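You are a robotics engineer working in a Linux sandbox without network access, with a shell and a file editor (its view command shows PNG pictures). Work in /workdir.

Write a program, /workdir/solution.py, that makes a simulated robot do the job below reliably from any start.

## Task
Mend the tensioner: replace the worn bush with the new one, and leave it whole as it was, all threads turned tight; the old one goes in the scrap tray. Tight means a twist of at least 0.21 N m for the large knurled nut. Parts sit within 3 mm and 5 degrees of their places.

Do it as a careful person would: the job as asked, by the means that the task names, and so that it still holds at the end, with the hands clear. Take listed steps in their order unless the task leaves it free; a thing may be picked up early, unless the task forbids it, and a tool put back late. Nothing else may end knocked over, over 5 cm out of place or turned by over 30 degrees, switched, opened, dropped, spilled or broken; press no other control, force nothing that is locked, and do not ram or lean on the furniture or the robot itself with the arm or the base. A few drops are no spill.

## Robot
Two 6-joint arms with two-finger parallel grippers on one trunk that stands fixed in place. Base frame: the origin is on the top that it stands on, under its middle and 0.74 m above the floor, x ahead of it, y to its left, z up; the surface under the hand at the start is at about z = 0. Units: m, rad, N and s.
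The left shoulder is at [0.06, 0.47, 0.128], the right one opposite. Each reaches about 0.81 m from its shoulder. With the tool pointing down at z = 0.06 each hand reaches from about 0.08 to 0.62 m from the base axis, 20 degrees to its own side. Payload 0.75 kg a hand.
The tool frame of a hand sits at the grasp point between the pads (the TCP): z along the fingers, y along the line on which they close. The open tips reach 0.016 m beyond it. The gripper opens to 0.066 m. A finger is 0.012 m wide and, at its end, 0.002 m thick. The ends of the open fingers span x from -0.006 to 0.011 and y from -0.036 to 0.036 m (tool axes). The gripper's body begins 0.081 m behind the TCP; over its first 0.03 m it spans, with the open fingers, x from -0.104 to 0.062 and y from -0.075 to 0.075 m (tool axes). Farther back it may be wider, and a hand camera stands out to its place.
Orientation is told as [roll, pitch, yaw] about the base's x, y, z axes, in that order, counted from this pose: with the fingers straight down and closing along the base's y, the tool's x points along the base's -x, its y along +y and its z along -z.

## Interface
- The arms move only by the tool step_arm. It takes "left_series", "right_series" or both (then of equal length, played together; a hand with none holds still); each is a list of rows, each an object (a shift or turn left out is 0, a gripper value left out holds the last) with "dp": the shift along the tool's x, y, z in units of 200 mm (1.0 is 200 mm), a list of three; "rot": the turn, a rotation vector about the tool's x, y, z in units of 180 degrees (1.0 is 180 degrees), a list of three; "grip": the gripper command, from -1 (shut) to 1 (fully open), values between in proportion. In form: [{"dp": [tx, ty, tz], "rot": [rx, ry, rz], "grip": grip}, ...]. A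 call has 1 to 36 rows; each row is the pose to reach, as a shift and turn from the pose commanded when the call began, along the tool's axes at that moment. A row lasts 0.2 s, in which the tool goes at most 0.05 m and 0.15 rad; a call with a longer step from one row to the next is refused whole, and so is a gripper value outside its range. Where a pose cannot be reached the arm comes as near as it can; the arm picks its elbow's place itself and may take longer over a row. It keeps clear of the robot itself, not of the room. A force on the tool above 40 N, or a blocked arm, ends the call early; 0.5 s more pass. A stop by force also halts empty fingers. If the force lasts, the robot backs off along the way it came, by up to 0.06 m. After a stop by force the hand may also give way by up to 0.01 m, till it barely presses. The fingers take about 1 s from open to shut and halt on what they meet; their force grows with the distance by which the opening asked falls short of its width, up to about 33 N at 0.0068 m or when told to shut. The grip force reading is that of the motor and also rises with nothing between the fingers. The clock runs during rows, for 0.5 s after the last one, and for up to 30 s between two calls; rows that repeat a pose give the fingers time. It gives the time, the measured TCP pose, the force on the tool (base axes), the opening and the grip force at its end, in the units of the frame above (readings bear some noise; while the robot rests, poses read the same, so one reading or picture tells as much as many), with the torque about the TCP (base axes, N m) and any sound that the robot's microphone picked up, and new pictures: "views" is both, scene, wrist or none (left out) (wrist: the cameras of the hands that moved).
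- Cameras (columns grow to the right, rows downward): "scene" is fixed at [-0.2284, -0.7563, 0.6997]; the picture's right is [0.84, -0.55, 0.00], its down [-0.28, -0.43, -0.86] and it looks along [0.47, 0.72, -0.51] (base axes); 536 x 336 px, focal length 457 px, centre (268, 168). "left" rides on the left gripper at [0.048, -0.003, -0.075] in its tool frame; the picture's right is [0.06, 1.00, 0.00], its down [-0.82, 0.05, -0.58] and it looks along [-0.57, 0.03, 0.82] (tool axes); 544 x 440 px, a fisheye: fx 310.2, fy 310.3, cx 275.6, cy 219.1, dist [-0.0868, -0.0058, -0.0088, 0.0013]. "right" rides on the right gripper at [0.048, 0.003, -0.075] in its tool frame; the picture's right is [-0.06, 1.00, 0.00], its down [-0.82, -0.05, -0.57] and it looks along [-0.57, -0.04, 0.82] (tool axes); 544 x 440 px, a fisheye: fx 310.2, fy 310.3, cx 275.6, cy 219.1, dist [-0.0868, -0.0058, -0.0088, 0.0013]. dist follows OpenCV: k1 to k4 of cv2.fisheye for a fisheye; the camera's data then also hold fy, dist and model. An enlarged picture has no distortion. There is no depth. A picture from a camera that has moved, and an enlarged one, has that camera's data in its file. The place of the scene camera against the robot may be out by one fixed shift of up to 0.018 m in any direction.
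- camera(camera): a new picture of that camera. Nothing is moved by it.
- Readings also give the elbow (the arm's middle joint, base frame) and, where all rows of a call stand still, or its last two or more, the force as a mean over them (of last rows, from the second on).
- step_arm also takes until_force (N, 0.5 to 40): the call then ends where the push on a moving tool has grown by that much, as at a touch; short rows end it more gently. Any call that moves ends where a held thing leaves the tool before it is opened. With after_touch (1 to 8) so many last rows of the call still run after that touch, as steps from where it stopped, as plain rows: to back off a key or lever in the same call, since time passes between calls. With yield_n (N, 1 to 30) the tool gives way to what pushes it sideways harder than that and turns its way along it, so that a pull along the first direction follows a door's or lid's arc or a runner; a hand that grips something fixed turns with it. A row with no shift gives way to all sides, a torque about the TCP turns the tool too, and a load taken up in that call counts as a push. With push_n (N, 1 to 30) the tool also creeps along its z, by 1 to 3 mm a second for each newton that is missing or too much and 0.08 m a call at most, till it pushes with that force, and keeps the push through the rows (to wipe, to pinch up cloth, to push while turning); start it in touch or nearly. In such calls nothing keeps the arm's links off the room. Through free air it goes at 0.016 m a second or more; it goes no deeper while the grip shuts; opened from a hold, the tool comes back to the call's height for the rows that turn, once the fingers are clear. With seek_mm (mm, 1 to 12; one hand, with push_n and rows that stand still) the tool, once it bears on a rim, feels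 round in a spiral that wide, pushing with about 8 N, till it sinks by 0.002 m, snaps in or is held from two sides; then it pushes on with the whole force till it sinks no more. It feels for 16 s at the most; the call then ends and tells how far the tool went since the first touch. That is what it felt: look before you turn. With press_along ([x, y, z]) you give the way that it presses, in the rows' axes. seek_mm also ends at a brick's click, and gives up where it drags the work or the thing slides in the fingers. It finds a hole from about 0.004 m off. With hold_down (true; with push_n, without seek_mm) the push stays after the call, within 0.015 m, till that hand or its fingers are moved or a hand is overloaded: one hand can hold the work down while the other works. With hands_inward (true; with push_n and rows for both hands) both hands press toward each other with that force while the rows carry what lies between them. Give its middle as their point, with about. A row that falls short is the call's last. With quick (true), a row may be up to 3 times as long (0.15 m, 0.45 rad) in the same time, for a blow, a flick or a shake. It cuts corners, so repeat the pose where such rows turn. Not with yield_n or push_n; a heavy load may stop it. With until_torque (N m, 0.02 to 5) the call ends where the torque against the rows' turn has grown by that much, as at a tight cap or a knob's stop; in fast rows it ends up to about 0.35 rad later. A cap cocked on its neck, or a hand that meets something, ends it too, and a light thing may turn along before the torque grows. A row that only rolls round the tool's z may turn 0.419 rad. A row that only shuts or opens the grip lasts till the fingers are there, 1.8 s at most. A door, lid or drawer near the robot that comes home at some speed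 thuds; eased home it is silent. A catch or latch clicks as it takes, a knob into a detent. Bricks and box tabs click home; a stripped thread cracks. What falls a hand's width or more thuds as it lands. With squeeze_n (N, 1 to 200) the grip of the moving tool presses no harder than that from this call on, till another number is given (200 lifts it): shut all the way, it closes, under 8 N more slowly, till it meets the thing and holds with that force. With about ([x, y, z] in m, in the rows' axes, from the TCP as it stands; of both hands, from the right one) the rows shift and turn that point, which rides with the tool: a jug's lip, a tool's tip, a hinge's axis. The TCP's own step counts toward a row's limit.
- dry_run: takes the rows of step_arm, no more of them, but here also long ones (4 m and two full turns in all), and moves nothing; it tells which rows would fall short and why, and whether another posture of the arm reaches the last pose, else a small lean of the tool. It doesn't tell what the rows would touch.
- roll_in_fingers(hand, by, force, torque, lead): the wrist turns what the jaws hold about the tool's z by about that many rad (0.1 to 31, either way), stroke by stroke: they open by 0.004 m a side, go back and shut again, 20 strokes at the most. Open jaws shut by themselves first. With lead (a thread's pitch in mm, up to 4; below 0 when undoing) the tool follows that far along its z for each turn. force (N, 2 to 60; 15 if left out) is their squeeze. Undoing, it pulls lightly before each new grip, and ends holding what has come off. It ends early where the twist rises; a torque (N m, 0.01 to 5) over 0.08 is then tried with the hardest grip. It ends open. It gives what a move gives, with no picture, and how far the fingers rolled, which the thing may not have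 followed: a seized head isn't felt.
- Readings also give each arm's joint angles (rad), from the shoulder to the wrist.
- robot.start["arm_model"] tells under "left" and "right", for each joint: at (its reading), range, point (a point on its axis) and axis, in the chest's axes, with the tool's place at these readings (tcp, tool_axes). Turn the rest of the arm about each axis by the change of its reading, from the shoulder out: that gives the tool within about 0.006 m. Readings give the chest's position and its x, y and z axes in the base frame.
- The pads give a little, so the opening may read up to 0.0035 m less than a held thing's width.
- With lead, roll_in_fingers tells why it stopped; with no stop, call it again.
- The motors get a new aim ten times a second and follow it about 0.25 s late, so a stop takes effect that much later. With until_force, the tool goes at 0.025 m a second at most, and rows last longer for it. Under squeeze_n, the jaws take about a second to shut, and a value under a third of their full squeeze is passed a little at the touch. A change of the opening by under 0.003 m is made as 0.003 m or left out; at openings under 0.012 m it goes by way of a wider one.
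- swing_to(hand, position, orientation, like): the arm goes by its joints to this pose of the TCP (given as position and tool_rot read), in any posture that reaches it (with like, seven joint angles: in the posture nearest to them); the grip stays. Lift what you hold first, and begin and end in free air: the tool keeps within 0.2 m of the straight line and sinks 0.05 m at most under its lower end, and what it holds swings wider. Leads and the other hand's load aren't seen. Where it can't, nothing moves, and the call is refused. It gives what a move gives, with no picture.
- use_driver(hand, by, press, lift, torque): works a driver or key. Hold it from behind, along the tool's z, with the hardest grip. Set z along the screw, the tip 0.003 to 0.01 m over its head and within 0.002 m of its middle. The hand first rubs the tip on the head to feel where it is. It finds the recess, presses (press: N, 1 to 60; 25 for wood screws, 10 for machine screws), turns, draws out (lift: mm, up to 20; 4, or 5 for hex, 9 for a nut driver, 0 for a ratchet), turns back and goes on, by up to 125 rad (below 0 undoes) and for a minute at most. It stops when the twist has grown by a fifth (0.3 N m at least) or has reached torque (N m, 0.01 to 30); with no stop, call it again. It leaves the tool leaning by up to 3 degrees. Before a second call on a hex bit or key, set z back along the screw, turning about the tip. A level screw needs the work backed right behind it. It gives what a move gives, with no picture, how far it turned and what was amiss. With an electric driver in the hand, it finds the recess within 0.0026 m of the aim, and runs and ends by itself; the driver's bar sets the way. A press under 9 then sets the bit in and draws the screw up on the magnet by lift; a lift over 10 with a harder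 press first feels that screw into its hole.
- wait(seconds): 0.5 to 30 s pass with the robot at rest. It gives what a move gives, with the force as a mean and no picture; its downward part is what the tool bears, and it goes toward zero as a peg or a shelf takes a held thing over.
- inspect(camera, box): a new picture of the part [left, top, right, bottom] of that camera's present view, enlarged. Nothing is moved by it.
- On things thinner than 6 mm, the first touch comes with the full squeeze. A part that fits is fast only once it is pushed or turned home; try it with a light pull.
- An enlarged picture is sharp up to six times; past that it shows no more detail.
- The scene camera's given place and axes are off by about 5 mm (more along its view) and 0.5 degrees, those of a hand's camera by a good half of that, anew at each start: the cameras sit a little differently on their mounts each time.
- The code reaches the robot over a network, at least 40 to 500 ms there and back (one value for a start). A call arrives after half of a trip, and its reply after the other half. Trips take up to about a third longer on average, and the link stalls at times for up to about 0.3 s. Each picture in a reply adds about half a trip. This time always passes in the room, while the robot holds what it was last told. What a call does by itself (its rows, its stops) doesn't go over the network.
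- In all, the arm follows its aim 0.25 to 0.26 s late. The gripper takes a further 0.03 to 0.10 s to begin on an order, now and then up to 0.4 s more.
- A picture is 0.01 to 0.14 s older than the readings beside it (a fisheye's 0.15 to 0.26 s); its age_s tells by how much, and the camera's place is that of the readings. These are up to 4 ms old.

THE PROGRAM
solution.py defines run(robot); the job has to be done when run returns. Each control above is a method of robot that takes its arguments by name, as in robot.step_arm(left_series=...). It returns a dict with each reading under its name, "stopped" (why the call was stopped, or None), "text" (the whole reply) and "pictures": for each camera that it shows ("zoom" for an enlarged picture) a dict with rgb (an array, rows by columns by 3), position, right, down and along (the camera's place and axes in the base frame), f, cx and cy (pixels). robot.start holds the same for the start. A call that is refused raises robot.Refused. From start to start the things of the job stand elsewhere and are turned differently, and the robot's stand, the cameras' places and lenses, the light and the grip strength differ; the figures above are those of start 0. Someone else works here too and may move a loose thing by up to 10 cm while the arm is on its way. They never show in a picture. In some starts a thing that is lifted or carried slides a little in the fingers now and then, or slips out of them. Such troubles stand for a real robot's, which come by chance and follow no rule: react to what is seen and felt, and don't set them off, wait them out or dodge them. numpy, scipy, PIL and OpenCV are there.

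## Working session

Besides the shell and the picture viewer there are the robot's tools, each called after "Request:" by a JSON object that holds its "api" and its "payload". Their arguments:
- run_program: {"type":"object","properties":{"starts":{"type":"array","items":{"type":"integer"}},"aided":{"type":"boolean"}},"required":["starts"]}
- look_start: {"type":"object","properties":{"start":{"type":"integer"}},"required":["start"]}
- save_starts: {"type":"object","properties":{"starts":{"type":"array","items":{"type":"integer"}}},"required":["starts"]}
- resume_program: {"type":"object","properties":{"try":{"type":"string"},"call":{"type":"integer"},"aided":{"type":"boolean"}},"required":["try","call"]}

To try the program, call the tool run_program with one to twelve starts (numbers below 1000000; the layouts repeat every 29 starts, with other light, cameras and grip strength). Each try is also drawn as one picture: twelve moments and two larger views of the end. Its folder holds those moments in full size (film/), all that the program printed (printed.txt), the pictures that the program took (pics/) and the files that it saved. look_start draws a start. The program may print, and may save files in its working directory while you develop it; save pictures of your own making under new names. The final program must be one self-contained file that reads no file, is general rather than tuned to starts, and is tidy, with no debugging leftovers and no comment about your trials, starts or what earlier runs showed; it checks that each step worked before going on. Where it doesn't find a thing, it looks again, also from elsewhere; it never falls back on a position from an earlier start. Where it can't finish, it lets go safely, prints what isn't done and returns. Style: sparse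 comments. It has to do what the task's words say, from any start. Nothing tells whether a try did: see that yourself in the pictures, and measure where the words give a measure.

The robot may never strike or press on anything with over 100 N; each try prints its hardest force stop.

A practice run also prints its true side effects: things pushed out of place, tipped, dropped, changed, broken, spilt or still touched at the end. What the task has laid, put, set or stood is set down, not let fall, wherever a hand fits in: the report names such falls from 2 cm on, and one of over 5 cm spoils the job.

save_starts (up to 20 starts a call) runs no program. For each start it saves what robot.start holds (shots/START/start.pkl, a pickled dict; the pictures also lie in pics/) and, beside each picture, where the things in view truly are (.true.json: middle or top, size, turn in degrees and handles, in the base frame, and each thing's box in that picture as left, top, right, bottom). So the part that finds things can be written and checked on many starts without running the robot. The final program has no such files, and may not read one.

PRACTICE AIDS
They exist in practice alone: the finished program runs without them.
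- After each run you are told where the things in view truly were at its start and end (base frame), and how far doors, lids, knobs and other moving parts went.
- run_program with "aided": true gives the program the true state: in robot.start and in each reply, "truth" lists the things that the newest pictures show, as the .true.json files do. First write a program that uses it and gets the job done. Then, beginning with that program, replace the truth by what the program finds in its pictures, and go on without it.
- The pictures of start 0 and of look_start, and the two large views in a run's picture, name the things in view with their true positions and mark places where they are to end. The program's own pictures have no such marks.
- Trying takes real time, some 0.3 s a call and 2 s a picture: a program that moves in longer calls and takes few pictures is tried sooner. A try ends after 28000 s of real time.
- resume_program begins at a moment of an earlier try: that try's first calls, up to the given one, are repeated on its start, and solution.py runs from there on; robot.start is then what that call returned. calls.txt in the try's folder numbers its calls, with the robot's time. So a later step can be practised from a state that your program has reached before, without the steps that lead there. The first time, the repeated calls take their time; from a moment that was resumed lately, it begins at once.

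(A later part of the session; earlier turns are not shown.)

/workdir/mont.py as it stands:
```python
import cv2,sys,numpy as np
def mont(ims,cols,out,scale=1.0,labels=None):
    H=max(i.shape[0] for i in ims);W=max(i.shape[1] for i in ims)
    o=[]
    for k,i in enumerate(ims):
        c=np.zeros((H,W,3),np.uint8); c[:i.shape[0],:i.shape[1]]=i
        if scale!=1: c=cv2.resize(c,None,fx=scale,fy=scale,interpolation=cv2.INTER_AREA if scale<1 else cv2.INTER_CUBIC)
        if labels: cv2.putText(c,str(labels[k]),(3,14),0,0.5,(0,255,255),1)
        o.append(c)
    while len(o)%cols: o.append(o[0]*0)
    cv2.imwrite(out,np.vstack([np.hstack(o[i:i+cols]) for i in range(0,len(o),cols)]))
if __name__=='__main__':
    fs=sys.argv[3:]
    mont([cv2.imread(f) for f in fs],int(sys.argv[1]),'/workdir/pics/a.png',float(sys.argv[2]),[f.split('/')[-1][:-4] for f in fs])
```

```bash
cd /workdir; cat src/f_bench.py
```

```text
# ---------------------------------------------------------------- finding and carrying

CELL = 5 * MM
FLOOR = grid(0.45, CELL) + [0.15, 0, 0]
MAST = np.array([(-0.3 * max(z - 0.06, 0), 0, z, np.interp(z, (0.04, 0.11, 0.14), (0.047, 0.036, 0.022)))
                 for z in np.arange(0.01, 0.45, 0.015)])
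LOOKOUTS = [(0.2, 0.09, 0.0), (0.32, 0.05, 0.0), (0.12, 0.2, 0.7), (0.25, 0.26, 0.0), (0.15, 0.03, -0.6)]
TRAY = (0.065, 0.055)
UPRIGHT_REACH, TILTED_REACH = 0.54, 0.62
CLEAR = 0.105


class Part:
    """place, yaw: its pose on the table. foot, axes: its pose in the hand. level: its height on the spindle."""

    def __init__(self, name, colour, pieces, seat, bite, offset=2 * MM):
        self.name, self.colour, self.pieces, self.bite, self.offset = name, colour, pieces, bite, offset
        self.radius, self.height = pieces[0][0] * MM, pieces[0][2] * MM
        self.seat = self.level = seat
        self.place = self.axes = self.foot = None
        self.yaw, self.tilt, self.fell = 0.0, 0.0, False
        self.lay(0.0)

    def lay(self, slant):
        """Take the part to rest with its axis this far from upright."""
        self.slant, self.shape = slant, Shape(*self.pieces, slant=slant)
        self.width = 2 * self.shape.pieces[int(slant == HEADLONG), 0]
        self.grip_height = {0.0: self.height - self.bite, HEADLONG: 21 * MM}.get(slant, 12 * MM)

    def balls(self, R, p):
        return np.c_[self.shape.middles @ R.T + p, self.shape.sizes]

    def grasp(self, foot, R):
        """The TCP's place for gripping the part that stands at foot."""
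        return foot + UP * (self.grip_height + 4 * MM) - R @ [self.offset, 0, 12 * MM]

    def carried(self, foot, R):
        """The hand's pose, near the axes R, that holds the part as it would rest at foot."""
        R = upright(R @ self.axes[:, 2]) @ R
        return foot - R @ self.foot, R


class Bench:
    """site and yaw are the tensioner's. Places are as the left arm reads them; the right one is matched to it."""

    def __init__(self, robot):
        self.left, self.right = self.arms = Arm(robot, 'left'), Arm(robot, 'right')
        self.nut = Part('nut', 'grey', NUT, 70 * MM, 12.5 * MM, 0.5 * MM)
        self.collar = Part('collar', 'grey', COLLAR, 60 * MM, 8 * MM)
        self.worn = Part('worn bush', 'brown', BUSH, 26 * MM, 7.5 * MM)
        self.new = Part('new bush', 'brass', BUSH, 26 * MM, 7 * MM)
        self.parts = [self.nut, self.collar, self.worn, self.new]
        self.stack = [self.worn, self.collar, self.nut]
        self.site, self.yaw, self.tray = None, 0.0, None
        self.bare, self.clutter = False, np.zeros((0, 4))

    def other(self, arm):
        return self.right if arm is self.left else self.left

    def on_table(self, but=None):
        return [part for part in self.parts if part.place is not None and part is not but]

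    def rise(self, arm, z):
        if arm.p[2] < z - 0.01:
            arm.goto(np.r_[arm.p[:2], z])

    def rest(self, arm):
        home = arm.shoulder + flat(arm.sign * 0.6) * 0.27 + UP * 0.3
        if norm(arm.p - home) > 0.05:
            self.rise(arm, 0.13)
            arm.bend(home, tool(arm.sign * 0.6))

    def travel(self, arm, p, R, alone=True):
        """Go above everything on the table to this pose, with the other arm out of the way."""
        if alone:
            self.rest(self.other(arm))
        self.rise(arm, 0.145 if arm.held in (self.worn, self.new) else 0.125)
        expect(arm.bend(p, R) or arm.goto(p, R), 'the %s arm did not get where it was sent' % arm.side)

    def note_clutter(self):
        """Take the large patches that are neither bare table nor known things to be tall obstacles."""
        depth = cv2.distanceTransform((~self.bare).astype('u1'), cv2.DIST_L2, 3).ravel() * CELL
        edge = (depth > 0.033) & (depth < 0.04) & (norm(FLOOR - self.site) < 0.4) & (norm(FLOOR * [1, 1, 0]) > 0.12)
        edge &= (norm(FLOOR - self.site) > 0.09) & (norm(FLOOR - self.tray[0]) > 0.09) & (FLOOR[:, 0] > 0)
        self.clutter = np.array([(*p[:2], z, 0.033) for p in FLOOR[edge][::2]
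                                 for z in np.arange(0.02, 0.2, 0.04)]).reshape(-1, 4)

    def obstacles(self, but=None, spindle=True):
        balls = [MAST, self.clutter] + [part.balls(turn(UP * part.yaw), part.place) for part in self.on_table(but)]
        if spindle:
            balls += [[*(self.site + UP * z), r] for z, r in ((0.037, 0.031), (0.06, 0.018), (0.076, 0.018))]
        middle, yaw = self.tray
        G = grid(1, 0.125)
        rim = G[abs(G).max(1) == 1] * [*TRAY, 0] @ turn(UP * yaw).T
        return np.vstack(balls + [[*(middle + p)[:2], self.site[2] + 0.022, 0.008] for p in rim])

    def stance(self, arm, part, foot):
        """The hand's axes for gripping the part at foot, turned so as to keep clear of what stands around."""
        balls, facing = self.obstacles(part, norm((foot - self.site)[:2]) > 0.02), arm.facing(foot)
        if not part.slant:
            swings = np.linspace(-0.6, 0.6, 7) if part.tilt > 0.05 else np.linspace(-2.6, 2.6, 27)
        elif arm.held or part.slant == HEADLONG:
            swings = [-np.pi / 2, np.pi / 2]
        else:
            swings = [s for s in wrap(part.yaw - facing + np.array([0, np.pi])) if abs(s) < 2.7]

        def merit(swing):
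            R = tool(facing + swing, part.tilt)
            return min(clearance(part.grasp(foot, R), R, 0.05, balls), 0.025) - 0.002 * abs(swing)
        return tool(facing + max(swings, key=merit), part.tilt)

    def tilt_for(self, arm, *places):
        return float(np.clip((max(map(arm.distance, places)) - UPRIGHT_REACH) / 0.2, 0, 0.5))

    def sight_tensioner(self, arm, view=None, least=0.33, guess=None):
        """Measure the tensioner anew, and with it how the hand leans. Tells whether it was seen."""
        view = view or arm.look()
        site, yaw = guess or (self.site, self.yaw)
        R, p, score = fit_tensioner(view, tensioner(self.stack), turn(UP * yaw), site)
        if score < least:
            return False
        fix, before = upright(R[:, 2]), arm.p
        site, self.yaw = arm.p + fix @ (p - arm.p), bearing(fix @ R[:, 0])
        if arm is self.left or self.site is None:
            self.site = site
        arm.correct(fix @ arm.lean, arm.shift + self.site - site)
        view.p, view.R = arm.p + fix @ (view.p - before), fix @ view.R
        return True

    def find_tensioner(self, arm, view):
        if self.site is not None and self.sight_tensioner(arm, view, 0.42):
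            return True
        found = view.search('green', np.array(PLATE[:2]) * MM, np.array([0.15, 0, 0.012]), 0.4, 4 * MM)
        return any(self.sight_tensioner(arm, view, 0.42, (place * [1, 1, 0], yaw))
                   for score, place, yaw in found if score > 0.45)

    def survey(self, part, tray=False):
        """Look over the table from one place after another till the part, and the tray if asked for, are found."""
        part.place, seen = None, set()
        for x, y, swing in LOOKOUTS:
            for arm in self.arms:
                spot = np.array([x, y if arm is self.left else -y - 0.12, 0.3])
                self.travel(arm, spot, tool(arm.sign * (np.pi / 2 - swing)))
                view = arm.look()
                if self.find_tensioner(arm, view):
                    seen.add(arm)
                if self.site is None:
                    continue
                floor = np.array([0.15, 0, self.site[2]])
                self.bare |= view.plan('table', FLOOR + UP * floor[2]) > 0
                if part.place is None:
                    part.place = next(iter(self.candidates(view, part, floor, 0.42, 0.5)), None)
                if tray:
                    self.sight_tray(view, floor, 0.42, 0.55 if self.tray is None else 0.7)
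                if part.place is not None and self.tray and (len(seen) == 2 or not tray):
                    return
        expect(self.site is not None, 'the tensioner was not found')
        expect(self.tray, 'the scrap tray was not found')
        expect(part.place is not None, 'the %s was not found' % part.name)

    def candidates(self, view, part, near, span, least):
        """Places round near that have the part's colour and size and are not taken by something else."""
        taken = [(np.zeros(3), 0.07), (self.site, 0.04)] + [(other.place, 0.025) for other in self.on_table(part)]

        def open_to(G):
            reached = np.minimum(self.left.distance(G), self.right.distance(G)) < TILTED_REACH + 0.02
            return np.all([reached] + [norm((G - p)[:, :2]) > r for p, r in taken], 0)
        found = view.search(part.colour, (part.radius,), near + UP * (part.height - 3 * MM), span, where=open_to)
        return [np.r_[top[:2], near[2]] for score, top, _ in found if score > least]

    def sight_tray(self, view, near, span, least):
        score, place, yaw = view.search('red', TRAY, near + UP * 0.022, span, 4 * MM)[0]
        if score > least:
            self.tray = place - UP * 0.022, yaw
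        return score > least

    def sight(self, arm, part, span=0.0):
        """Measure the part where it rests on the table, searching so far round its last place."""
        view = arm.look() if span else arm.look(part.place + UP * part.height * 0.7, 0.038)
        ways = [(part.slant, part.yaw)]
        if part.fell and part.pieces is BUSH:
            ways = [(0.0, 0.0), (HEADLONG, 0.0)] + [(LYING, yaw) for yaw in np.radians(np.arange(0, 360, 20))]
        for guess in self.candidates(view, part, part.place, span, 0.4) if span else [part.place]:
            fits = [fit_part(view, Shape(*part.pieces, slant=slant), turn(UP * yaw),
                             guess + flat(yaw) * 6 * MM * (slant == LYING and span > 0),
                             [0.01, 0.01, 0.004, 0.02, 0.02, 0.15]) + (slant,) for slant, yaw in ways]
            R, p, score, slant = max(fits, key=lambda f: f[2])
            if score > 0.3:
                part.place, part.yaw = p, bearing(R[:, 0])
                part.lay(slant)
                return True
        return False

    def sight_held(self, arm):
        """Measure how the held part sits in the fingers."""
        part = arm.held
        R, p = arm.R @ part.axes, arm.p + arm.R @ part.foot
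        pinch = arm.p + arm.R @ [part.offset, 0, 12 * MM]
        view = arm.look(p + R[:, 2] * part.height * 0.7, 0.033, past_load=False)
        fits = []
        for pivot in np.radians([0, 7, -7, 14, -14, 22, -22]):
            S = turn(arm.R[:, 1] * pivot)
            fits.append(fit_part(view, part.shape, S @ R, pinch + S @ (p - pinch), [0.003, 0.001, 0.0015, 0.01, 0.04, 0.01]))
            if fits[0][2] > 0.5:
                break
        R, p, score = max(fits, key=lambda f: f[2])
        if score > 0.3:
            part.axes, part.foot = arm.R.T @ R, arm.R.T @ (p - arm.p)

    def close_on(self, arm, part, foot, squeeze=200):
        """Shut the fingers; tells whether they hold the part."""
        arm.grip(0, squeeze)
        if not -2.4 * MM < arm.width - part.width < 0.6 * MM:
            return False
        heading = bearing(arm.R[:, 1]) - np.pi / 2
        heading += np.pi * (part.slant == LYING and np.cos(heading - part.yaw) < 0)
        arm.held, part.place, part.fell = part, None, False
        part.axes, part.foot = arm.R.T @ turn(UP * heading), arm.R.T @ (foot - arm.p) * [1, 0, 1]
        return True

    def let_go(self, arm):
        arm.relax()
        arm.held = None
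        arm.grip(0.048)

    def pick(self, arm, part, tilt=0.0, R=None):
        """Take the part from the table; tells whether the hand has it. If not, its place is found anew."""
        part.place, part.tilt = np.r_[part.place[:2], self.site[2]], tilt
        planned, slant, yaw = part.place, part.slant, part.yaw
        R = self.stance(arm, part, planned) if R is None else R
        arm.grip(0.054)
        self.travel(arm, part.grasp(planned, R) + UP * (0.125 - part.grip_height), R)
        for span, gap in ((0.14, 0.05), (0.02, 0.017), (0, 0)):
            if not self.sight(arm, part, span) and not (span == 0.02 and self.sight(arm, part)):
                self.survey(part)
                return False
            swing = wrap(part.yaw - yaw) * (slant == LYING)
            if norm((part.place - planned)[:2]) > 0.03 or part.slant != slant or abs(swing) > 0.4:
                return False
            R, yaw = turn(UP * swing) @ R, part.yaw
            if not arm.goto(part.grasp(part.place, R) + UP * gap, R, tries=1 if gap > 0.02 else 2, step=0.02):
                return False
        if not self.close_on(arm, part, part.place):
            arm.grip(0.054)
            return False
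        arm.goto(arm.p + UP * 0.02, step=0.01)
        self.sight_held(arm)
        return True

    def free_spot(self, near, reaches, apart=0.1):
        """The bare place closest to near that these arms reach and that leaves room for a hand."""
        room = cv2.distanceTransform(self.bare.astype('u1'), cv2.DIST_L2, 3).ravel() * CELL
        gaps = [room - 0.04, norm(FLOOR) - 0.125, norm((FLOOR - self.site)[:, :2]) - apart]
        gaps += [norm((FLOOR - part.place)[:, :2]) - 0.07 for part in self.on_table()]
        gaps += [reach - arm.distance(FLOOR) for arm, reach in reaches] + [arm.distance(FLOOR) - 0.22 for arm in self.arms]
        gap = np.min(gaps, 0)
        expect(gap.max() > -0.01, 'no free place on the table')
        return FLOOR[np.argmax(20 * np.minimum(gap, 0) + 2 * np.minimum(gap, 0.015) - norm(FLOOR - near))]

    def set_down(self, arm, spot, R):
        """Lower the held part till it stands on what lies at spot, and leave it there."""
        part = arm.held
        expect(arm.goto(*part.carried(spot + UP * 0.016, R), step=0.02), 'no way down for the ' + part.name)
        expect(not arm.drive(arm.p[2] - 0.04, 2, 4 * MM), 'nothing to stand the %s on' % part.name)
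        part.place, part.yaw = arm.p + arm.R @ part.foot, bearing(arm.R @ part.axes[:, 0])
        self.let_go(arm)
        arm.goto(arm.p + UP * 0.045, step=0.02)

    def park(self, arm, near, reaches, apart=0.1):
        """Stand the held part on a free place of the table."""
        part = arm.held
        for _ in range(4):
            spot = self.free_spot(near, reaches, apart) + UP * self.site[2]
            R = self.stance(arm, part, spot)
            self.travel(arm, *part.carried(spot + UP * CLEAR, R))
            taken = arm.look().plan('table', FLOOR + UP * spot[2]) < 0
            taken &= (norm(FLOOR - spot) < 0.035).reshape(taken.shape)
            if taken.sum() < 8:
                self.sight_held(arm)
                self.set_down(arm, spot, R)
                self.sight(arm, part, 0.03)
                return
            self.bare &= ~taken
        raise Failed('no free place for the ' + part.name)

    def stand_up(self, arm, part):
        """One move toward standing a fallen bush up: lay it across the arm's reach, or tip it from there."""
        if part.slant == HEADLONG:
            part.yaw = arm.facing(part.place) + np.pi / 2
        R = tool(part.yaw, -LYING / 2)
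        room = min(clearance(part.grasp(part.place, r), r, 0.054, self.obstacles(part)) for r in (R, tool(part.yaw, LYING / 2)))
        if room < 0.01 or abs(np.cos(part.yaw - arm.facing(part.place))) > 0.5 or arm.distance(part.place) > 0.5:
            if self.pick(arm, part):
                self.park(arm, self.site + unit(arm.shoulder - self.site) * 0.25, [(arm, 0.45)], 0.2)
        elif self.pick(arm, part, R=R):
            spot, old = np.r_[(arm.p + arm.R @ part.foot)[:2], self.site[2]], part.shape
            part.lay(part.slant - LYING)
            part.foot = part.foot + part.axes @ (old.shift - old.R @ part.shape.R.T @ part.shape.shift)
            part.axes = part.axes @ old.R @ part.shape.R.T
            arm.goto(arm.p + UP * 0.03)
            arm.goto(*part.carried(spot + UP * 0.04, arm.R))
            self.sight_held(arm)
            self.set_down(arm, spot, arm.R)
            part.lay(LYING if part.slant else 0.0)
            part.fell = True

    def fetch(self, part, arm, to=None):
        """Get the part into this hand, by way of the table where it stands too far. to: where it is to go, if far."""
        for _ in range(12):
            distance = arm.distance(part.place)
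            if part.slant and (to is None or max(distance, arm.distance(to)) > UPRIGHT_REACH):
                self.stand_up(min(self.arms, key=lambda a: a.distance(part.place)), part)
            elif distance < (UPRIGHT_REACH + 0.008 if to is None else TILTED_REACH):
                if self.pick(arm, part, 0.0 if to is None else self.tilt_for(arm, part.place, to)):
                    return
            else:
                carrier = arm if distance < TILTED_REACH else self.other(arm)
                if self.pick(carrier, part, max(self.tilt_for(carrier, part.place), 0.2 * (carrier is self.right))):
                    self.hand_over(carrier, arm)
        raise Failed('could not pick up the ' + part.name)

    def hand_over(self, carrier, arm):
        """Stand the held part where this arm can take it."""
        reaches = [(carrier, UPRIGHT_REACH + 0.2 * carrier.held.tilt),
                   (arm, UPRIGHT_REACH - 0.02 if arm is self.left else TILTED_REACH - 0.03)]
        self.park(carrier, self.site + unit(arm.shoulder - self.site) * 0.13, reaches, 0.08)
```

```bash
cd /workdir; cat src/g_job.py; cat devrun.py; cat exp1.py
```

```text
# ---------------------------------------------------------------- the job

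PITCH, STUD_TOP, THREAD_TOP, JOURNAL_TOP, PULLEY_TOP = np.array([1.5, 87, 78, 60, 50]) * MM
TIP = np.array([3.3, 0, 16]) * MM
HOLD_TILT = np.radians(72)
HOLD_WAY = [(0.1, 0.055), (0.06, 0.035), (0.03, 0.03), (0.018, 0), (0, 0)]


class Job(Bench):
    """The left hand does the work on the spindle; the right one holds the pulley and serves the tray."""

    holder = None

    def look_round(self):
        for arm in self.arms:
            facing = arm.facing(arm.p)
            arm.goto(arm.shoulder + flat(facing) * 0.33 + UP * 0.32, tool(facing))
        self.survey(self.new, tray=True)
        self.note_clutter()

    def approach(self, R, heights):
        """Come down over the spindle through these heights of the TCP, measuring at each."""
        arm = self.left
        self.travel(arm, self.site + UP * heights[0], R, alone=not self.holder)
        seen = self.sight_tensioner(arm)
        for z in heights[1:]:
            expect(seen and arm.goto(self.site + UP * z, R), 'lost the way to the tensioner')
            seen = self.sight_tensioner(arm)

    def grip_on_spindle(self, part, R, squeeze=200):
        arm = self.left
        for dz in (0, 1.5 * MM, -1.5 * MM):
            foot = self.site + UP * part.level
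            if arm.goto(part.grasp(foot, R) + UP * dz, R, tries=3, step=0.015) and self.close_on(arm, part, foot, squeeze):
                return
            arm.grip(0.046)
            arm.goto(self.site + UP * 0.11, R, step=0.015)
            self.sight_tensioner(arm)
        raise Failed('no grip on the ' + part.name)

    def foot_height(self):
        arm = self.left
        return (arm.p + arm.R @ arm.held.foot - self.site)[2]

    def slide_to(self, height, most, step=4 * MM):
        """Slide the held part along the spindle till its foot is at this height."""
        return self.left.drive(self.left.p[2] + height - self.foot_height(), most, step)

    def lift_off(self):
        arm, part = self.left, self.left.held
        expect(self.slide_to(STUD_TOP + 7 * MM, 14, 6 * MM), 'the %s sticks on the spindle' % part.name)
        self.stack.remove(part)
        arm.relax()
        arm.goto(arm.p + UP * 0.012)
        self.sight_held(arm)

    def put_aside(self):
        arm = self.left
        self.park(arm, self.site + unit(arm.shoulder - self.site) * 0.13, [(arm, UPRIGHT_REACH)])

    def sweep(self):
        """The lowest and highest heading between which the left hand can turn on the nut, clear of the mast."""
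        headings = self.left.facing(self.site) + np.linspace(-2.7, 2.7, 55)
        free = [clearance(self.site + UP * 0.088, tool(h), 0.046, MAST) > 0.014 for h in headings]
        runs = np.split(headings, np.flatnonzero(np.diff(free)) + 1)[0 if free[0] else 1::2]
        return max(runs, key=len)[[0, -1]]

    def take_off_nut(self):
        arm, nut, (low, high) = self.left, self.nut, self.sweep()
        if nut not in self.stack:
            return
        arm.grip(0.046)
        self.approach(tool(low), (0.15, 0.112))
        for _ in range(int(14 * 2 * np.pi / (high - low))):
            self.grip_on_spindle(nut, tool(low))
            arm.roll(low - high)
            nut.level = min(nut.level + PITCH * (high - low) / (2 * np.pi), THREAD_TOP)
            if nut.level > THREAD_TOP - 1.2 * MM and self.slide_to(self.foot_height() + 9 * MM, 6):
                self.lift_off()
                return self.put_aside()
            self.let_go(arm)
            arm.roll(high - low)
        raise Failed('the nut does not come off')

    def take_off_collar(self):
        arm, collar = self.left, self.collar
        if collar in self.stack:
            R = self.stance(arm, collar, self.site + UP * collar.seat)
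            self.approach(R, (0.14, 0.1))
            self.grip_on_spindle(collar, R)
            self.lift_off()
            self.put_aside()

    def holding(self, heading, back=0.0, up=0.0):
        """The right hand's pose on the pulley's rim, or so far back and up from it."""
        R = tool(heading, HOLD_TILT)
        return self.site + UP * (0.0425 + up) + flat(heading) * (0.003 - back) - R @ TIP, R

    def lane(self, but=None):
        """The heading in which the right hand can best lie beside the pulley, and the gap it then keeps."""
        balls, facing = self.obstacles(but, spindle=False), self.right.facing(self.site)
        gaps = {swing: min(clearance(*self.holding(facing + swing, *at), OPEN, balls) for at in HOLD_WAY)
                for swing in np.linspace(-1.05, 1.05, 43)}
        swing = max(gaps, key=lambda s: min(gaps[s], 0.02) - 0.01 * abs(s))
        return facing + swing, gaps[swing]

    def hold_pulley(self):
        arm = self.right
        facing = arm.facing(self.site)
        for _ in range(3):
            self.travel(arm, self.site - flat(facing) * 0.16 + UP * 0.22, tool(facing))
            arm.grip(OPEN)
            view = arm.look()
            self.sight_tensioner(arm, view, 0.42)
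            self.sight_tray(view, self.tray[0], 0.13, 0.6)
            self.new.place = next(iter(self.candidates(view, self.new, self.new.place, 0.13, 0.5)), self.new.place)
            heading, gap = self.lane()
            blocker = max(self.on_table(), key=lambda part: self.lane(part)[1])
            if gap > 0.015 or self.lane(blocker)[1] < gap + 0.004:
                break
            self.fetch(blocker, self.left)
            self.put_aside()
        expect(gap > -0.005, 'no room beside the pulley')
        self.travel(arm, *self.holding(facing, 0.1, 0.11))
        self.holder = heading, arm.lean, arm.shift
        arm.goto(*self.holding(heading, 0.1, 0.09))
        misses = 0
        for back, up in HOLD_WAY:
            expect(misses < 2 and arm.goto(*self.holding(heading, back, up), tries=2, step=0.02 if up else 0.01),
                   'lost the way to the pulley')
            if up:
                misses = 0 if self.sight_tensioner(arm, least=0.3) else misses + 1
        arm.grip(0)
        expect(arm.width > 0.053, 'no grip on the pulley')
        arm.press(-15 * UP)

    def leave_pulley(self):
        if not self.holder:
            return
        arm, (heading, lean, shift), self.holder = self.right, self.holder, None
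        arm.relax()
        arm.grip(OPEN)
        for back, up in HOLD_WAY[-2::-1]:
            arm.goto(*self.holding(heading, back, up + 0.004), step=0.015)
        arm.goto(*self.holding(arm.facing(self.site), 0.1, 0.13))
        arm.correct(lean, shift)
        self.rest(arm)

    def beside(self):
        """The left hand's axes over the spindle while the right hand holds the pulley."""
        hand = [(-0.082, 0, -0.125), (-0.06, 0, -0.125), (0, -0.05, -0.09), (0, 0, -0.09), (0, 0.05, -0.09)]
        balls = np.vstack([MAST, np.c_[self.right.p + hand @ self.right.R.T, np.full(len(hand), 0.03)]])
        headings = self.left.facing(self.site) + np.linspace(-2.6, 2.6, 53)
        return tool(max(headings, key=lambda h: min(clearance(self.site + UP * z, tool(h + twist), 0.046, balls)
                                                    for z in (0.067, 0.11) for twist in (-0.25, 0.25))))

    def work_out(self, height, force=6.0):
        """Work the tight bush up to this height, twisting it to and fro."""
        arm, part = self.left, self.left.held
        line, R = arm.p, arm.R
        for i in range(45):
            part.level = self.foot_height()
            if part.level > height - MM:
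                arm.stroke(line, R, 0.0)
                return True
            arm.stroke(line, R, 2 * MM, force, 0.25 * (-1) ** i)
            gain = self.foot_height() - part.level
            force = np.clip(force + (2 if gain < 1.5 * MM else -4 if gain > 5 * MM else 0), 0, 22)
        return False

    def take_out_bush(self):
        arm, worn = self.left, self.worn
        if worn not in self.stack:
            return
        self.hold_pulley()
        R = self.beside()
        self.approach(R, (0.15, 0.11, 0.059 + worn.level))
        self.grip_on_spindle(worn, R)
        expect(self.work_out(PULLEY_TOP + 4 * MM), 'the worn bush does not come out')
        self.lift_off()
        self.travel(arm, arm.p + unit(arm.shoulder - self.site) * 0.12, arm.R, alone=False)
        self.leave_pulley()
        self.hand_over(arm, self.right)

    def scrap_bush(self):
        arm, part = self.right, self.worn
        self.fetch(part, arm, self.tray[0])
        for _ in range(2):
            spot = np.r_[self.tray[0][:2], self.site[2] + 4 * MM]
            R = tool(arm.facing(spot), part.tilt)
            self.travel(arm, *part.carried(spot + UP * CLEAR, R))
            expect(self.sight_tray(arm.look(), spot, 0.14, 0.45), 'lost sight of the tray')
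        self.sight_held(arm)
        self.set_down(arm, np.r_[self.tray[0][:2], spot[2]], R)
        self.rest(arm)

    def put_on(self, part, entry, rest, R=None):
        """Fetch the part, lower it over the spindle's edge at the height entry, and leave it at the height rest."""
        arm = self.left
        if part in self.stack:
            return
        self.fetch(part, arm)
        R = self.stance(arm, part, self.site + UP * part.seat) if R is None else R
        self.travel(arm, *part.carried(self.site + UP * (CLEAR + 0.005), R))
        self.sight_held(arm)
        expect(self.sight_tensioner(arm), 'lost sight of the tensioner')
        arm.goto(*part.carried(self.site + UP * (STUD_TOP + 7 * MM), R), tries=2)
        if entry < STUD_TOP:
            self.sight_tensioner(arm)
            arm.goto(*part.carried(self.site + UP * (entry + 7 * MM), R), tries=2, step=0.01)
        for dx, dy in ((0, 0), (0, 0), (1.2, 0), (-1.2, 0), (0, 1.2), (0, -1.2), (2.4, 0), (-2.4, 0)):
            self.sight_held(arm)
            self.sight_tensioner(arm)
            foot = self.site + UP * (entry + 3 * MM) + R @ [dx * MM, dy * MM, 0]
            expect(arm.goto(*part.carried(foot, R), tries=4, step=0.01), 'no way down for the ' + part.name)
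            if self.slide_to(entry - 7 * MM, 4, 3 * MM) or self.foot_height() < entry - 4.5 * MM:
                break
            self.slide_to(entry + 4 * MM, 8)
        else:
            raise Failed('the %s does not go on' % part.name)
        self.slide_to(rest - 5 * MM, 6)
        part.level = rest
        self.stack.append(part)
        self.let_go(arm)

    def feel(self, width, height, R, force=2):
        """Press with the finger tips, this far apart, on what lies at about this height; the height they get to."""
        arm = self.left
        arm.goto(self.site + UP * max(height + 5 * MM, (arm.p + arm.R @ TIP - self.site)[2] + 5 * MM) - R @ TIP, R, step=0.01)
        arm.grip(width)
        arm.goto(self.site + UP * (height + 5 * MM) - R @ TIP, R, tries=3, step=0.01)
        arm.drive(arm.p[2] - 0.04, force, 3 * MM)
        return (arm.p + arm.R @ TIP - self.site)[2]

    def fit_bush(self):
        arm, new = self.left, self.new
        self.put_on(new, JOURNAL_TOP, PULLEY_TOP - 2 * MM)
        R = self.stance(arm, new, self.site + UP * new.seat)
        dbg('FEEL', self.feel(0.022, new.level + new.height, R, 28))
        arm.relax()
        dbg('FEEL bush', self.feel(0.022, new.seat + new.height, R))
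        dbg('FEEL pulley', self.feel(0.044, PULLEY_TOP, R))
        new.level = new.seat
        arm.goto(self.site + UP * 0.125, step=0.015)

    def fit_collar(self):
        self.put_on(self.collar, STUD_TOP, self.collar.seat)
        self.left.goto(self.site + UP * 0.125, step=0.015)

    def start_nut(self):
        self.put_on(self.nut, STUD_TOP, THREAD_TOP, tool(self.sweep()[1]))
import pickle,time
np.set_printoptions(precision=2,suppress=True,linewidth=200)
def dbg(*a): print(*a,file=open('dbg.txt','a'))
class Rec:
    def __init__(s,robot,base=None):
        s.r=robot; s.start=dict(base or {},**robot.start); s.Refused=robot.Refused
        if base: s.start['pictures']=base['pictures']
        s.log=[('start',{},s.start)]; s.last=dict(s.start); s.n=0; s.states={}; s.job=None; s.views=[]; s.base=base or s.start
    def __getattr__(s,n):
        if n.startswith('__'): raise AttributeError(n)
        def f(**k):
            r=getattr(s.r,n)(**k); s.log.append((n,k,{a:b for a,b in r.items() if a!='pictures'})); s.last.update(r); s.n+=1
            if n in('camera','inspect'): s.pic=list(r['pictures'].values())[0]
            if r.get('stopped'): dbg('STOP',s.n,r['stopped'])
            return r
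        return f
    def save(s):
        dbg('SAVE',s.n)
        pickle.dump(s.log,open('log.pkl','wb')); pickle.dump(s.views,open('views.pkl','wb')); pickle.dump(s.states,open('states.pkl','wb')); pickle.dump(s.base,open('base.pkl','wb'))
_look=Arm.look
def look(A,*a,**k):
    v=_look(A,*a,**k); rb=A.robot
    rb.views.append(dict(n=rb.n,side=A.side,pic=rb.pic,lean=A.lean,R=A.R,p=A.p,q=A.q,camera=A.camera,width=A.width,truth=rb.last.get('truth'),held=getattr(A.held,'name',None),t=rb.last.get('time_s')))
    return v
Arm.look=look
def tr(rb,*names): return [(t['name'][-6:],t['centre'],t['yaw'],t['tilt']) for t in rb.last.get('truth',[]) if 'centre' in t and any(n in t['name'] for n in names)]
def st(A):
    r=A.robot.last
    return '%s #%d t%.0f p%s w%.1f F%s T%s'%(A.side[0],A.robot.n,r['time_s'],np.round(A.p*1e3,1),A.width*1e3,np.array(r[A.side+'_wrist_force']),A.torque)
def trace(cls,name,after):
    f=getattr(cls,name)
    def g(s,*a,**k):
        r=f(s,*a,**k); after(s,r,*a,**k); return r
    setattr(cls,name,g)
def deg(R): return np.degrees(turn_of(R))
_ft,_fp=fit_tensioner,fit_part
def fit_tensioner(v,n,R0,p0):
    R,p,s=_ft(v,n,R0,p0); dbg('   T v%d'%(len(RB.views)-1),len(n.pieces)-7,'%.2f'%s,'d',(p+R[:,2]*.06-p0-UP*.06)*1e3,deg(R@R0.T)); RB.views[-1].setdefault('fits',[]).append((n.__dict__,R,p,s,v.p,v.R)); return R,p,s
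def fit_part(v,sh,R0,p0,sp):
    R,p,s=_fp(v,sh,R0,p0,sp); dbg('   P v%d %.2f'%(len(RB.views)-1,s),'d',R0.T@(p-p0)*1e3,deg(R0.T@R)); RB.views[-1].setdefault('fits',[]).append((sh.__dict__,R,p,s,v.p,v.R)); return R,p,s
trace(Arm,'goto',lambda A,r,p,*a,**k: (r and norm(A.p-p)<2e-3) or dbg(' goto',r,(A.p-p)*1e3,st(A)))
trace(Arm,'stroke',lambda A,r,line,R,step,force=0,twist=0: dbg('    s%.0f f%.0f'%(step*1e3,force),(A.p-line)*1e3,'foot%.1f'%((A.p+A.R@A.held.foot-RB.job.site)[2]*1e3) if A.held else '',np.array(A.robot.last[A.side+'_wrist_force']),A.torque[2]))
trace(Arm,'roll',lambda A,r,a,*b,**k: dbg(' roll%.2f'%a,r,st(A),'lag%.0f'%((A.aim-A.q)[5]*1e3)))
trace(Bench,'close_on',lambda J,r,A,part,*a: dbg(' close',part.name,r,st(A)))
trace(Bench,'sight_held',lambda J,r,A: dbg('  held',A.held.foot*1e3,deg(A.held.axes@np.diag([-1.,1,-1])),tr(A.robot,A.held.name)))
trace(Bench,'set_down',lambda J,r,A,spot,R: dbg(' set',spot,st(A)))
trace(Bench,'survey',lambda J,r,*a,**k: dbg(' survey',J.site*1e3,J.right.shift*1e3,[deg(A.lean) for A in J.arms],a[0].name,a[0].place,J.tray[0],'%.0f'%np.degrees(J.tray[1])))
trace(Job,'lane',lambda J,r,but=None: but or dbg(' lane %.0f gap %.0f'%(np.degrees(r[0]-J.right.facing(J.site)),r[1]*1e3)))
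trace(Job,'beside',lambda J,r: dbg(' beside %.0f'%np.degrees(wrap(bearing(r[:,1])-np.pi/2-J.holder[0]))))
def dump(J):
    name=lambda x: J.parts.index(x) if x is not None else None
    return pickle.dumps(dict(arms=[{k:v for k,v in A.__dict__.items() if k in('aim','trust','lean','table','shift')}|{'held':name(A.held)} for A in J.arms],
      parts=[{k:v for k,v in P.__dict__.items() if k in('place','axes','foot','tilt','level','yaw','fell','slant')} for P in J.parts],stack=[name(p) for p in J.stack],
      rest={k:v for k,v in J.__dict__.items() if k in('tray','bare','site','yaw','clutter','holder')}))
def begin(robot,run=None,n=None):
    global RB
    if not run: RB=Rec(robot); RB.job=Job(RB); return RB.job
    base=pickle.load(open('/workdir/runs/%s/base.pkl'%run,'rb')); RB=Rec(robot,base); now=RB.start; RB.start=base; J=RB.job=Job(RB)
    S=pickle.loads(pickle.load(open('/workdir/runs/%s/states.pkl'%run,'rb'))[n])
    for A,d in zip(J.arms,S['arms']): A.__dict__.update(d); A.held=None if d['held'] is None else J.parts[d['held']]; A.read(now)
    for P,d in zip(J.parts,S['parts']): P.__dict__.update(d); P.lay(P.slant)
    J.stack=[J.parts[i] for i in S['stack']]; J.__dict__.update(S['rest'])
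    return J
def steps(J,*names):
    for n in names:
        RB.states[RB.n]=dump(J); dbg('=====',n,'call',RB.n,'t',RB.last['time_s']); getattr(J,n)()
    RB.states[RB.n]=dump(J); dbg('===== end call',RB.n,'t',RB.last['time_s'])
import traceback
def run(robot):
  J=begin(robot,'030_start58',66)
  try:
    arm,nut,(low,high)=J.left,J.nut,J.sweep(); R=tool(high)
    arm.held=None; arm.aim=arm.q+SAG
    arm.grip(0.048); arm.roll(-4.7)
    J.grip_on_spindle(nut,R)
    q=arm.q[5]; step=0.07; n=0
    for i in range(70):
        stop=arm.roll(step,0.07); dbg('turned %.3f'%abs(arm.q[5]-q),RB.last['left_grasp_force'],RB.last.get('heard'))
        if abs(arm.torque[2])>0.18: step=0.04; n+=1
        if n>22: break
  except Exception as e: dbg(traceback.format_exc()); print(repr(e))
  finally: RB.save()
```

View /workdir/start0/pics/000_scene.png

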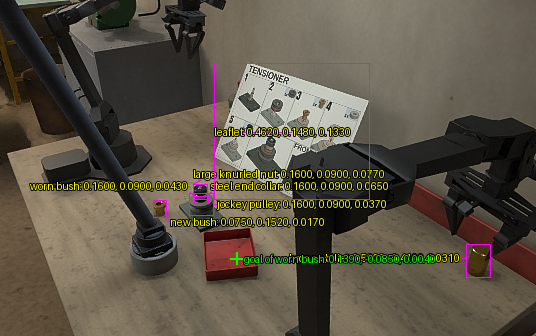

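```bash
cd /workdir; cat dev.py; ls runs | tail -20; ls runs/028_start58; cat runs/028_start58/dbg.txt | grep -v '^   [PT] ' | grep -v '^    s' | cut -c1-170 | head -120
```

```text
import pickle,glob,sys,time
for _f in sorted(glob.glob('/workdir/src/*.py')): exec(compile(open(_f).read(),_f,'exec'))
from mont import mont
np.set_printoptions(precision=2,suppress=True,linewidth=200)
def bgr(v,gain=1.5): return np.clip(v.rgb[...,::-1]*gain,0,255).astype('u1').copy()
def dots(im,uv,col=(0,255,0),r=10):
    for u in np.reshape(uv,(-1,2)): cv2.circle(im,tuple(np.round(np.clip(u,-1e4,1e4)*16).astype(int)),r,col,-1,cv2.LINE_AA,4)
    return im
def draw(v,shape,R,p,im=None,col=(0,255,0)): return dots(bgr(v) if im is None else im,v.outline(shape,R,p)[2],col)
def view_of(d,lean=None):
    R=d['R'] if lean is None else lean@d['lean'].T@d['R']; lean=d['lean'] if lean is None else lean
    return View(d['pic'],d['p']+R@d['camera'],lean,hand_cover(R,d['camera'],d['width']))
def views(run):
    V=pickle.load(open(glob.glob(f'/workdir/runs/{run}*/views.pkl')[0],'rb'))
    for d in V: d['T']={t['name']:t for t in (d['truth'] or []) if 'centre' in t}
    return V
def runs(prefix): return sorted(f.split('/')[-1] for f in glob.glob(f'/workdir/runs/{prefix}*'))
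def show(ims,cols,scale=1.0,labels=None): mont(ims,cols,'/workdir/pics/a.png',scale,labels)
def overlay(d,size=None,gain=1.6):
    v=view_of(d); im=bgr(v,gain)
    for sh,R,p,s,vp,vR in d.get('fits',[]):
        S=Shape(*NUT); S.__dict__.update(sh); v.p,v.R=vp,vR; draw(v,S,R,p,im)
    return cv2.resize(im,(size,size*im.shape[0]//im.shape[1]),interpolation=cv2.INTER_AREA) if size else im
025_start52
025_start53
025_start54
025_start57
026_start43
027_start14
027_start35
027_start47
027_start58
028_start35
028_start47
028_start53
028_start54
028_start57
028_start58
029_start58
030_start58
031_start58
032_start58
033_start58
base.pkl
calls.txt
dbg.txt
film
film.png
log.pkl
pics
printed.txt
solution.py
states.pkl
views.pkl
===== look_round call 0 t 0.0
 goto True [ 1.47 -1.67 -3.55] l #1 t2 p[366.1 341.  316.4] w66.1 F[-6.3  1.9 -7.4] T[-0.03 -0.28  0.04]
 goto True [ 0.71 -2.03 -2.58] r #2 t4 p[ 390.8 -472.5  317.4] w66.1 F[-8.  -0.3 -7.4] T[-0.07 -0.26 -0.05]
 survey [161.82  86.    -3.4 ] [3.3  2.13 2.61] [array([2.65, 1.55, 0.  ]), array([2.35, 3.51, 0.  ])] new bush [ 0.08  0.15 -0.  ] [ 0.15 -0.09 -0.  ] 66
===== take_off_nut call 8 t 14.9
 close nut True l #18 t33 p[154.8  80.5  88. ] w31.0 F[ 0.7 -3.4 -2.3] T[-0.09  0.02  0.03]
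 roll-5.40 None l #19 t37 p[156.1  80.9  89.2] w31.0 F[ 2.4 -7.3 -0.2] T[ 0.05 -0.36 -0.05] lag9
 roll5.40 None l #22 t42 p[156.1  80.5  89.3] w48.1 F[-0.2 -1.  -0.6] T[ 0.12 -0.06 -0.01] lag-9
 close nut True l #25 t46 p[155.1  80.5  89.6] w31.0 F[-0.1 -2.8 -5. ] T[ 0.   -0.11  0.01]
 roll-5.40 None l #26 t49 p[155.8  80.4  90.8] w31.0 F[ 2.  -6.3  0.6] T[ 0.17 -0.26 -0.08] lag10
 roll5.40 None l #29 t55 p[156.   80.7  90.9] w47.8 F[ 1.1 -3.   1.6] T[0.11 0.08 0.06] lag-6
 close nut True l #31 t58 p[155.1  80.3  91. ] w31.0 F[-1.6  6.4 -0.2] T[-0.28 -0.07 -0.04]
 roll-5.40 None l #32 t61 p[155.9  80.7  91.8] w31.0 F[0.3 0.7 9. ] T[ 0.27  0.   -0.04] lag11
 roll5.40 None l #35 t67 p[156.2  81.   92.2] w47.8 F[-0.3  1.2 -1.2] T[-0.05  0.05  0.01] lag-5
 close nut True l #38 t70 p[155.2  80.1  92.7] w31.0 F[ 0.8 -5.9 -0.8] T[ 0.05 -0.04 -0.05]
 roll-5.40 None l #39 t74 p[155.9  80.6  93.5] w31.0 F[ 1.  -5.  -0.2] T[-0.06 -0.22  0.01] lag9
 roll5.40 None l #42 t80 p[155.3  80.2  93.5] w48.1 F[ 0.6 -2.5  0.5] T[ 0.15 -0.08 -0.05] lag1
 close nut True l #44 t82 p[154.8  80.8  92.5] w31.0 F[-2.3  8.4  0.1] T[-0.4  -0.11  0.  ]
 roll-5.40 None l #45 t86 p[156.   80.9  93.6] w31.0 F[-2.1 10.5  2. ] T[-0.25 -0.27 -0.04] lag11
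 roll5.40 None l #48 t92 p[155.7  80.4  93.9] w48.1 F[ 1.  -1.1  0.8] T[0.27 0.11 0.02] lag-2
 close nut True l #52 t96 p[155.2  80.2  93.9] w30.7 F[-1.9  8.6  0.2] T[-0.12 -0.37 -0.01]
 roll-5.40 None l #53 t100 p[156.   80.7  94.4] w30.7 F[-1.5  8.   0.6] T[-0.33 -0.08 -0.03] lag7
 roll5.40 None l #60 t110 p[155.7  81.1  96.3] w47.8 F[-0.1  0.1 -2.9] T[-0.01 -0.04 -0.01] lag-3
 close nut True l #63 t113 p[155.4  80.4  96.4] w31.0 F[ 1.9 -8.9  0.7] T[0.19 0.21 0.05]
 roll-5.40 None l #64 t116 p[155.8  80.5  97.5] w31.0 F[ 2.5 -6.3 -0.7] T[ 0.12  0.03 -0.05] lag2
 goto True [-0.23  1.82 -2.49] l #72 t125 p[155.7  81.8 123.2] w31.0 F[-0.2 -0.8 -5.6] T[-0.26 -0.13 -0.04]
  held [ 0.8   0.12 17.51] [ 0.02 -0.   -0.  ] []
  held [ 1.03  0.2  18.74] [-0.03  0.18  0.  ] []
 set [0.11 0.24 0.  ] l #85 t142 p[106.  232.1  65.3] w47.8 F[ 1.  -0.8 -6.7] T[-0.2  -0.08 -0.02]
===== take_off_collar call 86 t 142.0
 close collar True l #95 t152 p[156.6  78.1  78.3] w29.0 F[ 1.9 -7.1  0.9] T[0.2  0.09 0.04]
  held [ 1.21  0.07 17.33] [-0.11 -0.09 -0.  ] []
  held [ 1.12  0.1  17.39] [-0.11 -0.35 -0.  ] []
 set [0.2  0.24 0.  ] l #116 t174 p[193.  231.8  61.6] w47.8 F[-0.1 -1.1 -6.4] T[-0.23 -0.17 -0.09]
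===== take_out_bush call 117 t 174.3
 lane 40 gap 5
 goto True [-0.41  0.21 -3.72] r #124 t189 p[211.2 -16.2 137.3] w66.1 F[-5.4 -6.4  1.5] T[-0.03 -0.06 -0.22]
 beside 15
 close worn bush True l #149 t220 p[155.3  80.3  67.1] w31.0 F[ 1.7 -8.3 -1.3] T[ 0.18 -0.08  0.01]
  held [-1.4   0.13 40.48] [ 0.09 -3.13  0.01] []
 goto True [-1.23 -1.98  2.67] r #181 t266 p[135.6 -31.8 183.8] w66.1 F[ 0.5  7.9 -3.9] T[ 0.23 -0.08  0.02]
  held [-0.81  0.21 40.79] [ 0.09 -2.49  0.01] []
 goto True [-0.66 -0.62 -4.44] l #194 t286 p[223.1  -9.3  82.5] w48.1 F[ 0.3 -0.3 -5.7] T[-0.19 -0.12 -0.03]
 set [ 0.23 -0.    0.  ] l #194 t286 p[223.1  -9.3  82.5] w48.1 F[ 0.3 -0.3 -5.7] T[-0.19 -0.12 -0.03]
===== scrap_bush call 195 t 285.6
 goto True [ 2.29 -0.16 -2.04] r #201 t297 p[230.1  -7.   94.4] w53.9 F[1.  2.2 3.3] T[-0.24  0.03  0.02]
 goto True [-1.21  0.09 -1.98] r #204 t299 p[225.5  -7.   61.4] w53.9 F[ 4.1  9.  -2.1] T[0.1  0.03 0.02]
 close worn bush True r #208 t303 p[227.2  -4.   46.2] w31.0 F[-2.8 -9.6  0.6] T[ 0.19 -0.17  0.02]
  held [ 2.53  0.03 40.38] [0.19 1.88 0.  ] []
 goto True [ 0.73 -0.28 -3.28] r #212 t307 p[228.3  -3.6 141.7] w31.0 F[ 0.4  0.6 -6.1] T[ 0.21 -0.14  0.03]
  held [ 2.52  0.06 40.58] [0.19 2.31 0.01] []
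 goto True [-3.27  0.04 -1.73] r #218 t312 p[137.1 -97.1  59.5] w31.0 F[0.7 2.1 2.2] T[-0.2   0.04 -0.05]
 goto True [0.07 0.1  2.77] r #225 t320 p[136.8 -94.8  98.4] w47.8 F[-0.3  0.  -5.5] T[ 0.23 -0.13 -0.01]
 set [ 0.14 -0.1   0.  ] r #225 t320 p[136.8 -94.8  98.4] w47.8 F[-0.3  0.  -5.5] T[ 0.23 -0.13 -0.01]
 goto True [-0.08 -1.11  2.76] r #226 t321 p[136.7 -95.9 132.8] w47.8 F[ 0.   2.8 -4.4] T[ 0.21 -0.07  0.03]
===== fit_bush call 227 t 324.2
 close new bush True l #238 t336 p[ 70.9 137.9  42.7] w31.0 F[1.5 0.2 3.2] T[-0.07  0.08  0.01]
  held [ 1.93  0.09 41.62] [ 0.16 -0.32 -0.  ] []
  held [ 2.03  0.15 41.91] [ 0.04 -0.44 -0.  ] []
  held [ 2.36  0.03 41.88] [ 0.02  0.17 -0.  ] []
  held [ 3.84  0.13 41.64] [ 0.04  2.98 -0.  ] []
STOP 293 stopped in row 2 (left hand): the force on the tool passed its limit at 40 N (the readings are from after the stop); the commanded pose is now the measured one
FEEL 0.06713019710191713
 goto True [ 0.29 -0.95  3.19] l #295 t392 p[161.   75.9  91.9] w22.0 F[ 0.4 -1.  -6.1] T[-0.27 -0.03  0.01]
 goto True [-0.15 -1.03  3.03] l #299 t396 p[160.5  75.9  83.6] w22.0 F[-0.2  2.7 12.2] T[ 0.32 -0.02  0.05]
FEEL bush 0.06684206015740544
 goto True [-0.11  0.95 -2.82] l #302 t399 p[160.6  77.8  85.6] w22.0 F[ 0.7  0.2 -5.1] T[-0.29 -0.04  0.01]
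FEEL pulley 0.050902068550946526
===== fit_collar call 308 t 406.4
 goto True [ 1.76  0.29 -1.12] l #312 t411 p[205.8 235.4  67.9] w53.9 F[-0.4 -0.3  4.6] T[ 0.24  0.1  -0.05]
 close collar True l #319 t418 p[198.8 232.2  19.2] w29.0 F[ 0.6 -0.3 -0.6] T[-0.22 -0.07  0.04]
  held [ 4.08 -0.02 18.53] [ 0.14  0.12 -0.  ] []
  held [ 4.06 -0.02 18.55] [-0.   -0.05 -0.  ] []
  held [ 3.99  0.07 18.52] [-0.12 -0.13 -0.  ] []
===== start_nut call 345 t 443.4
 goto True [-0.09  1.81 -1.82] l #349 t448 p[109.4 234.   63.3] w53.9 F[-0.3 -1.5  3.9] T[0.23 0.11 0.05]
 goto True [ 0.16 -1.15  2.43] l #352 t451 p[107.3 232.2  37.5] w53.9 F[ 1.7 -7.1 -1.5] T[0.24 0.07 0.  ]
 close nut True l #356 t454 p[106.8 233.8  18.9] w31.0 F[-0.6  4.8 -0.5] T[-0.05  0.03 -0.02]
  held [ 0.14  0.1  17.6 ] [ 0.02 -0.11 -0.  ] []
 goto True [-1.06  2.2  -0.92] l #359 t458 p[105.5 236.3 124.1] w31.0 F[ 1.1 -1.1 -7.4] T[-0.25 -0.16 -0.02]
  held [ 0.27  0.09 17.7 ] [-0.04  0.26  0.  ] []
  held [ 0.25  0.06 17.79] [-0.09  0.2   0.  ] []
===== end call 378 t 479.2
SAVE 378
```

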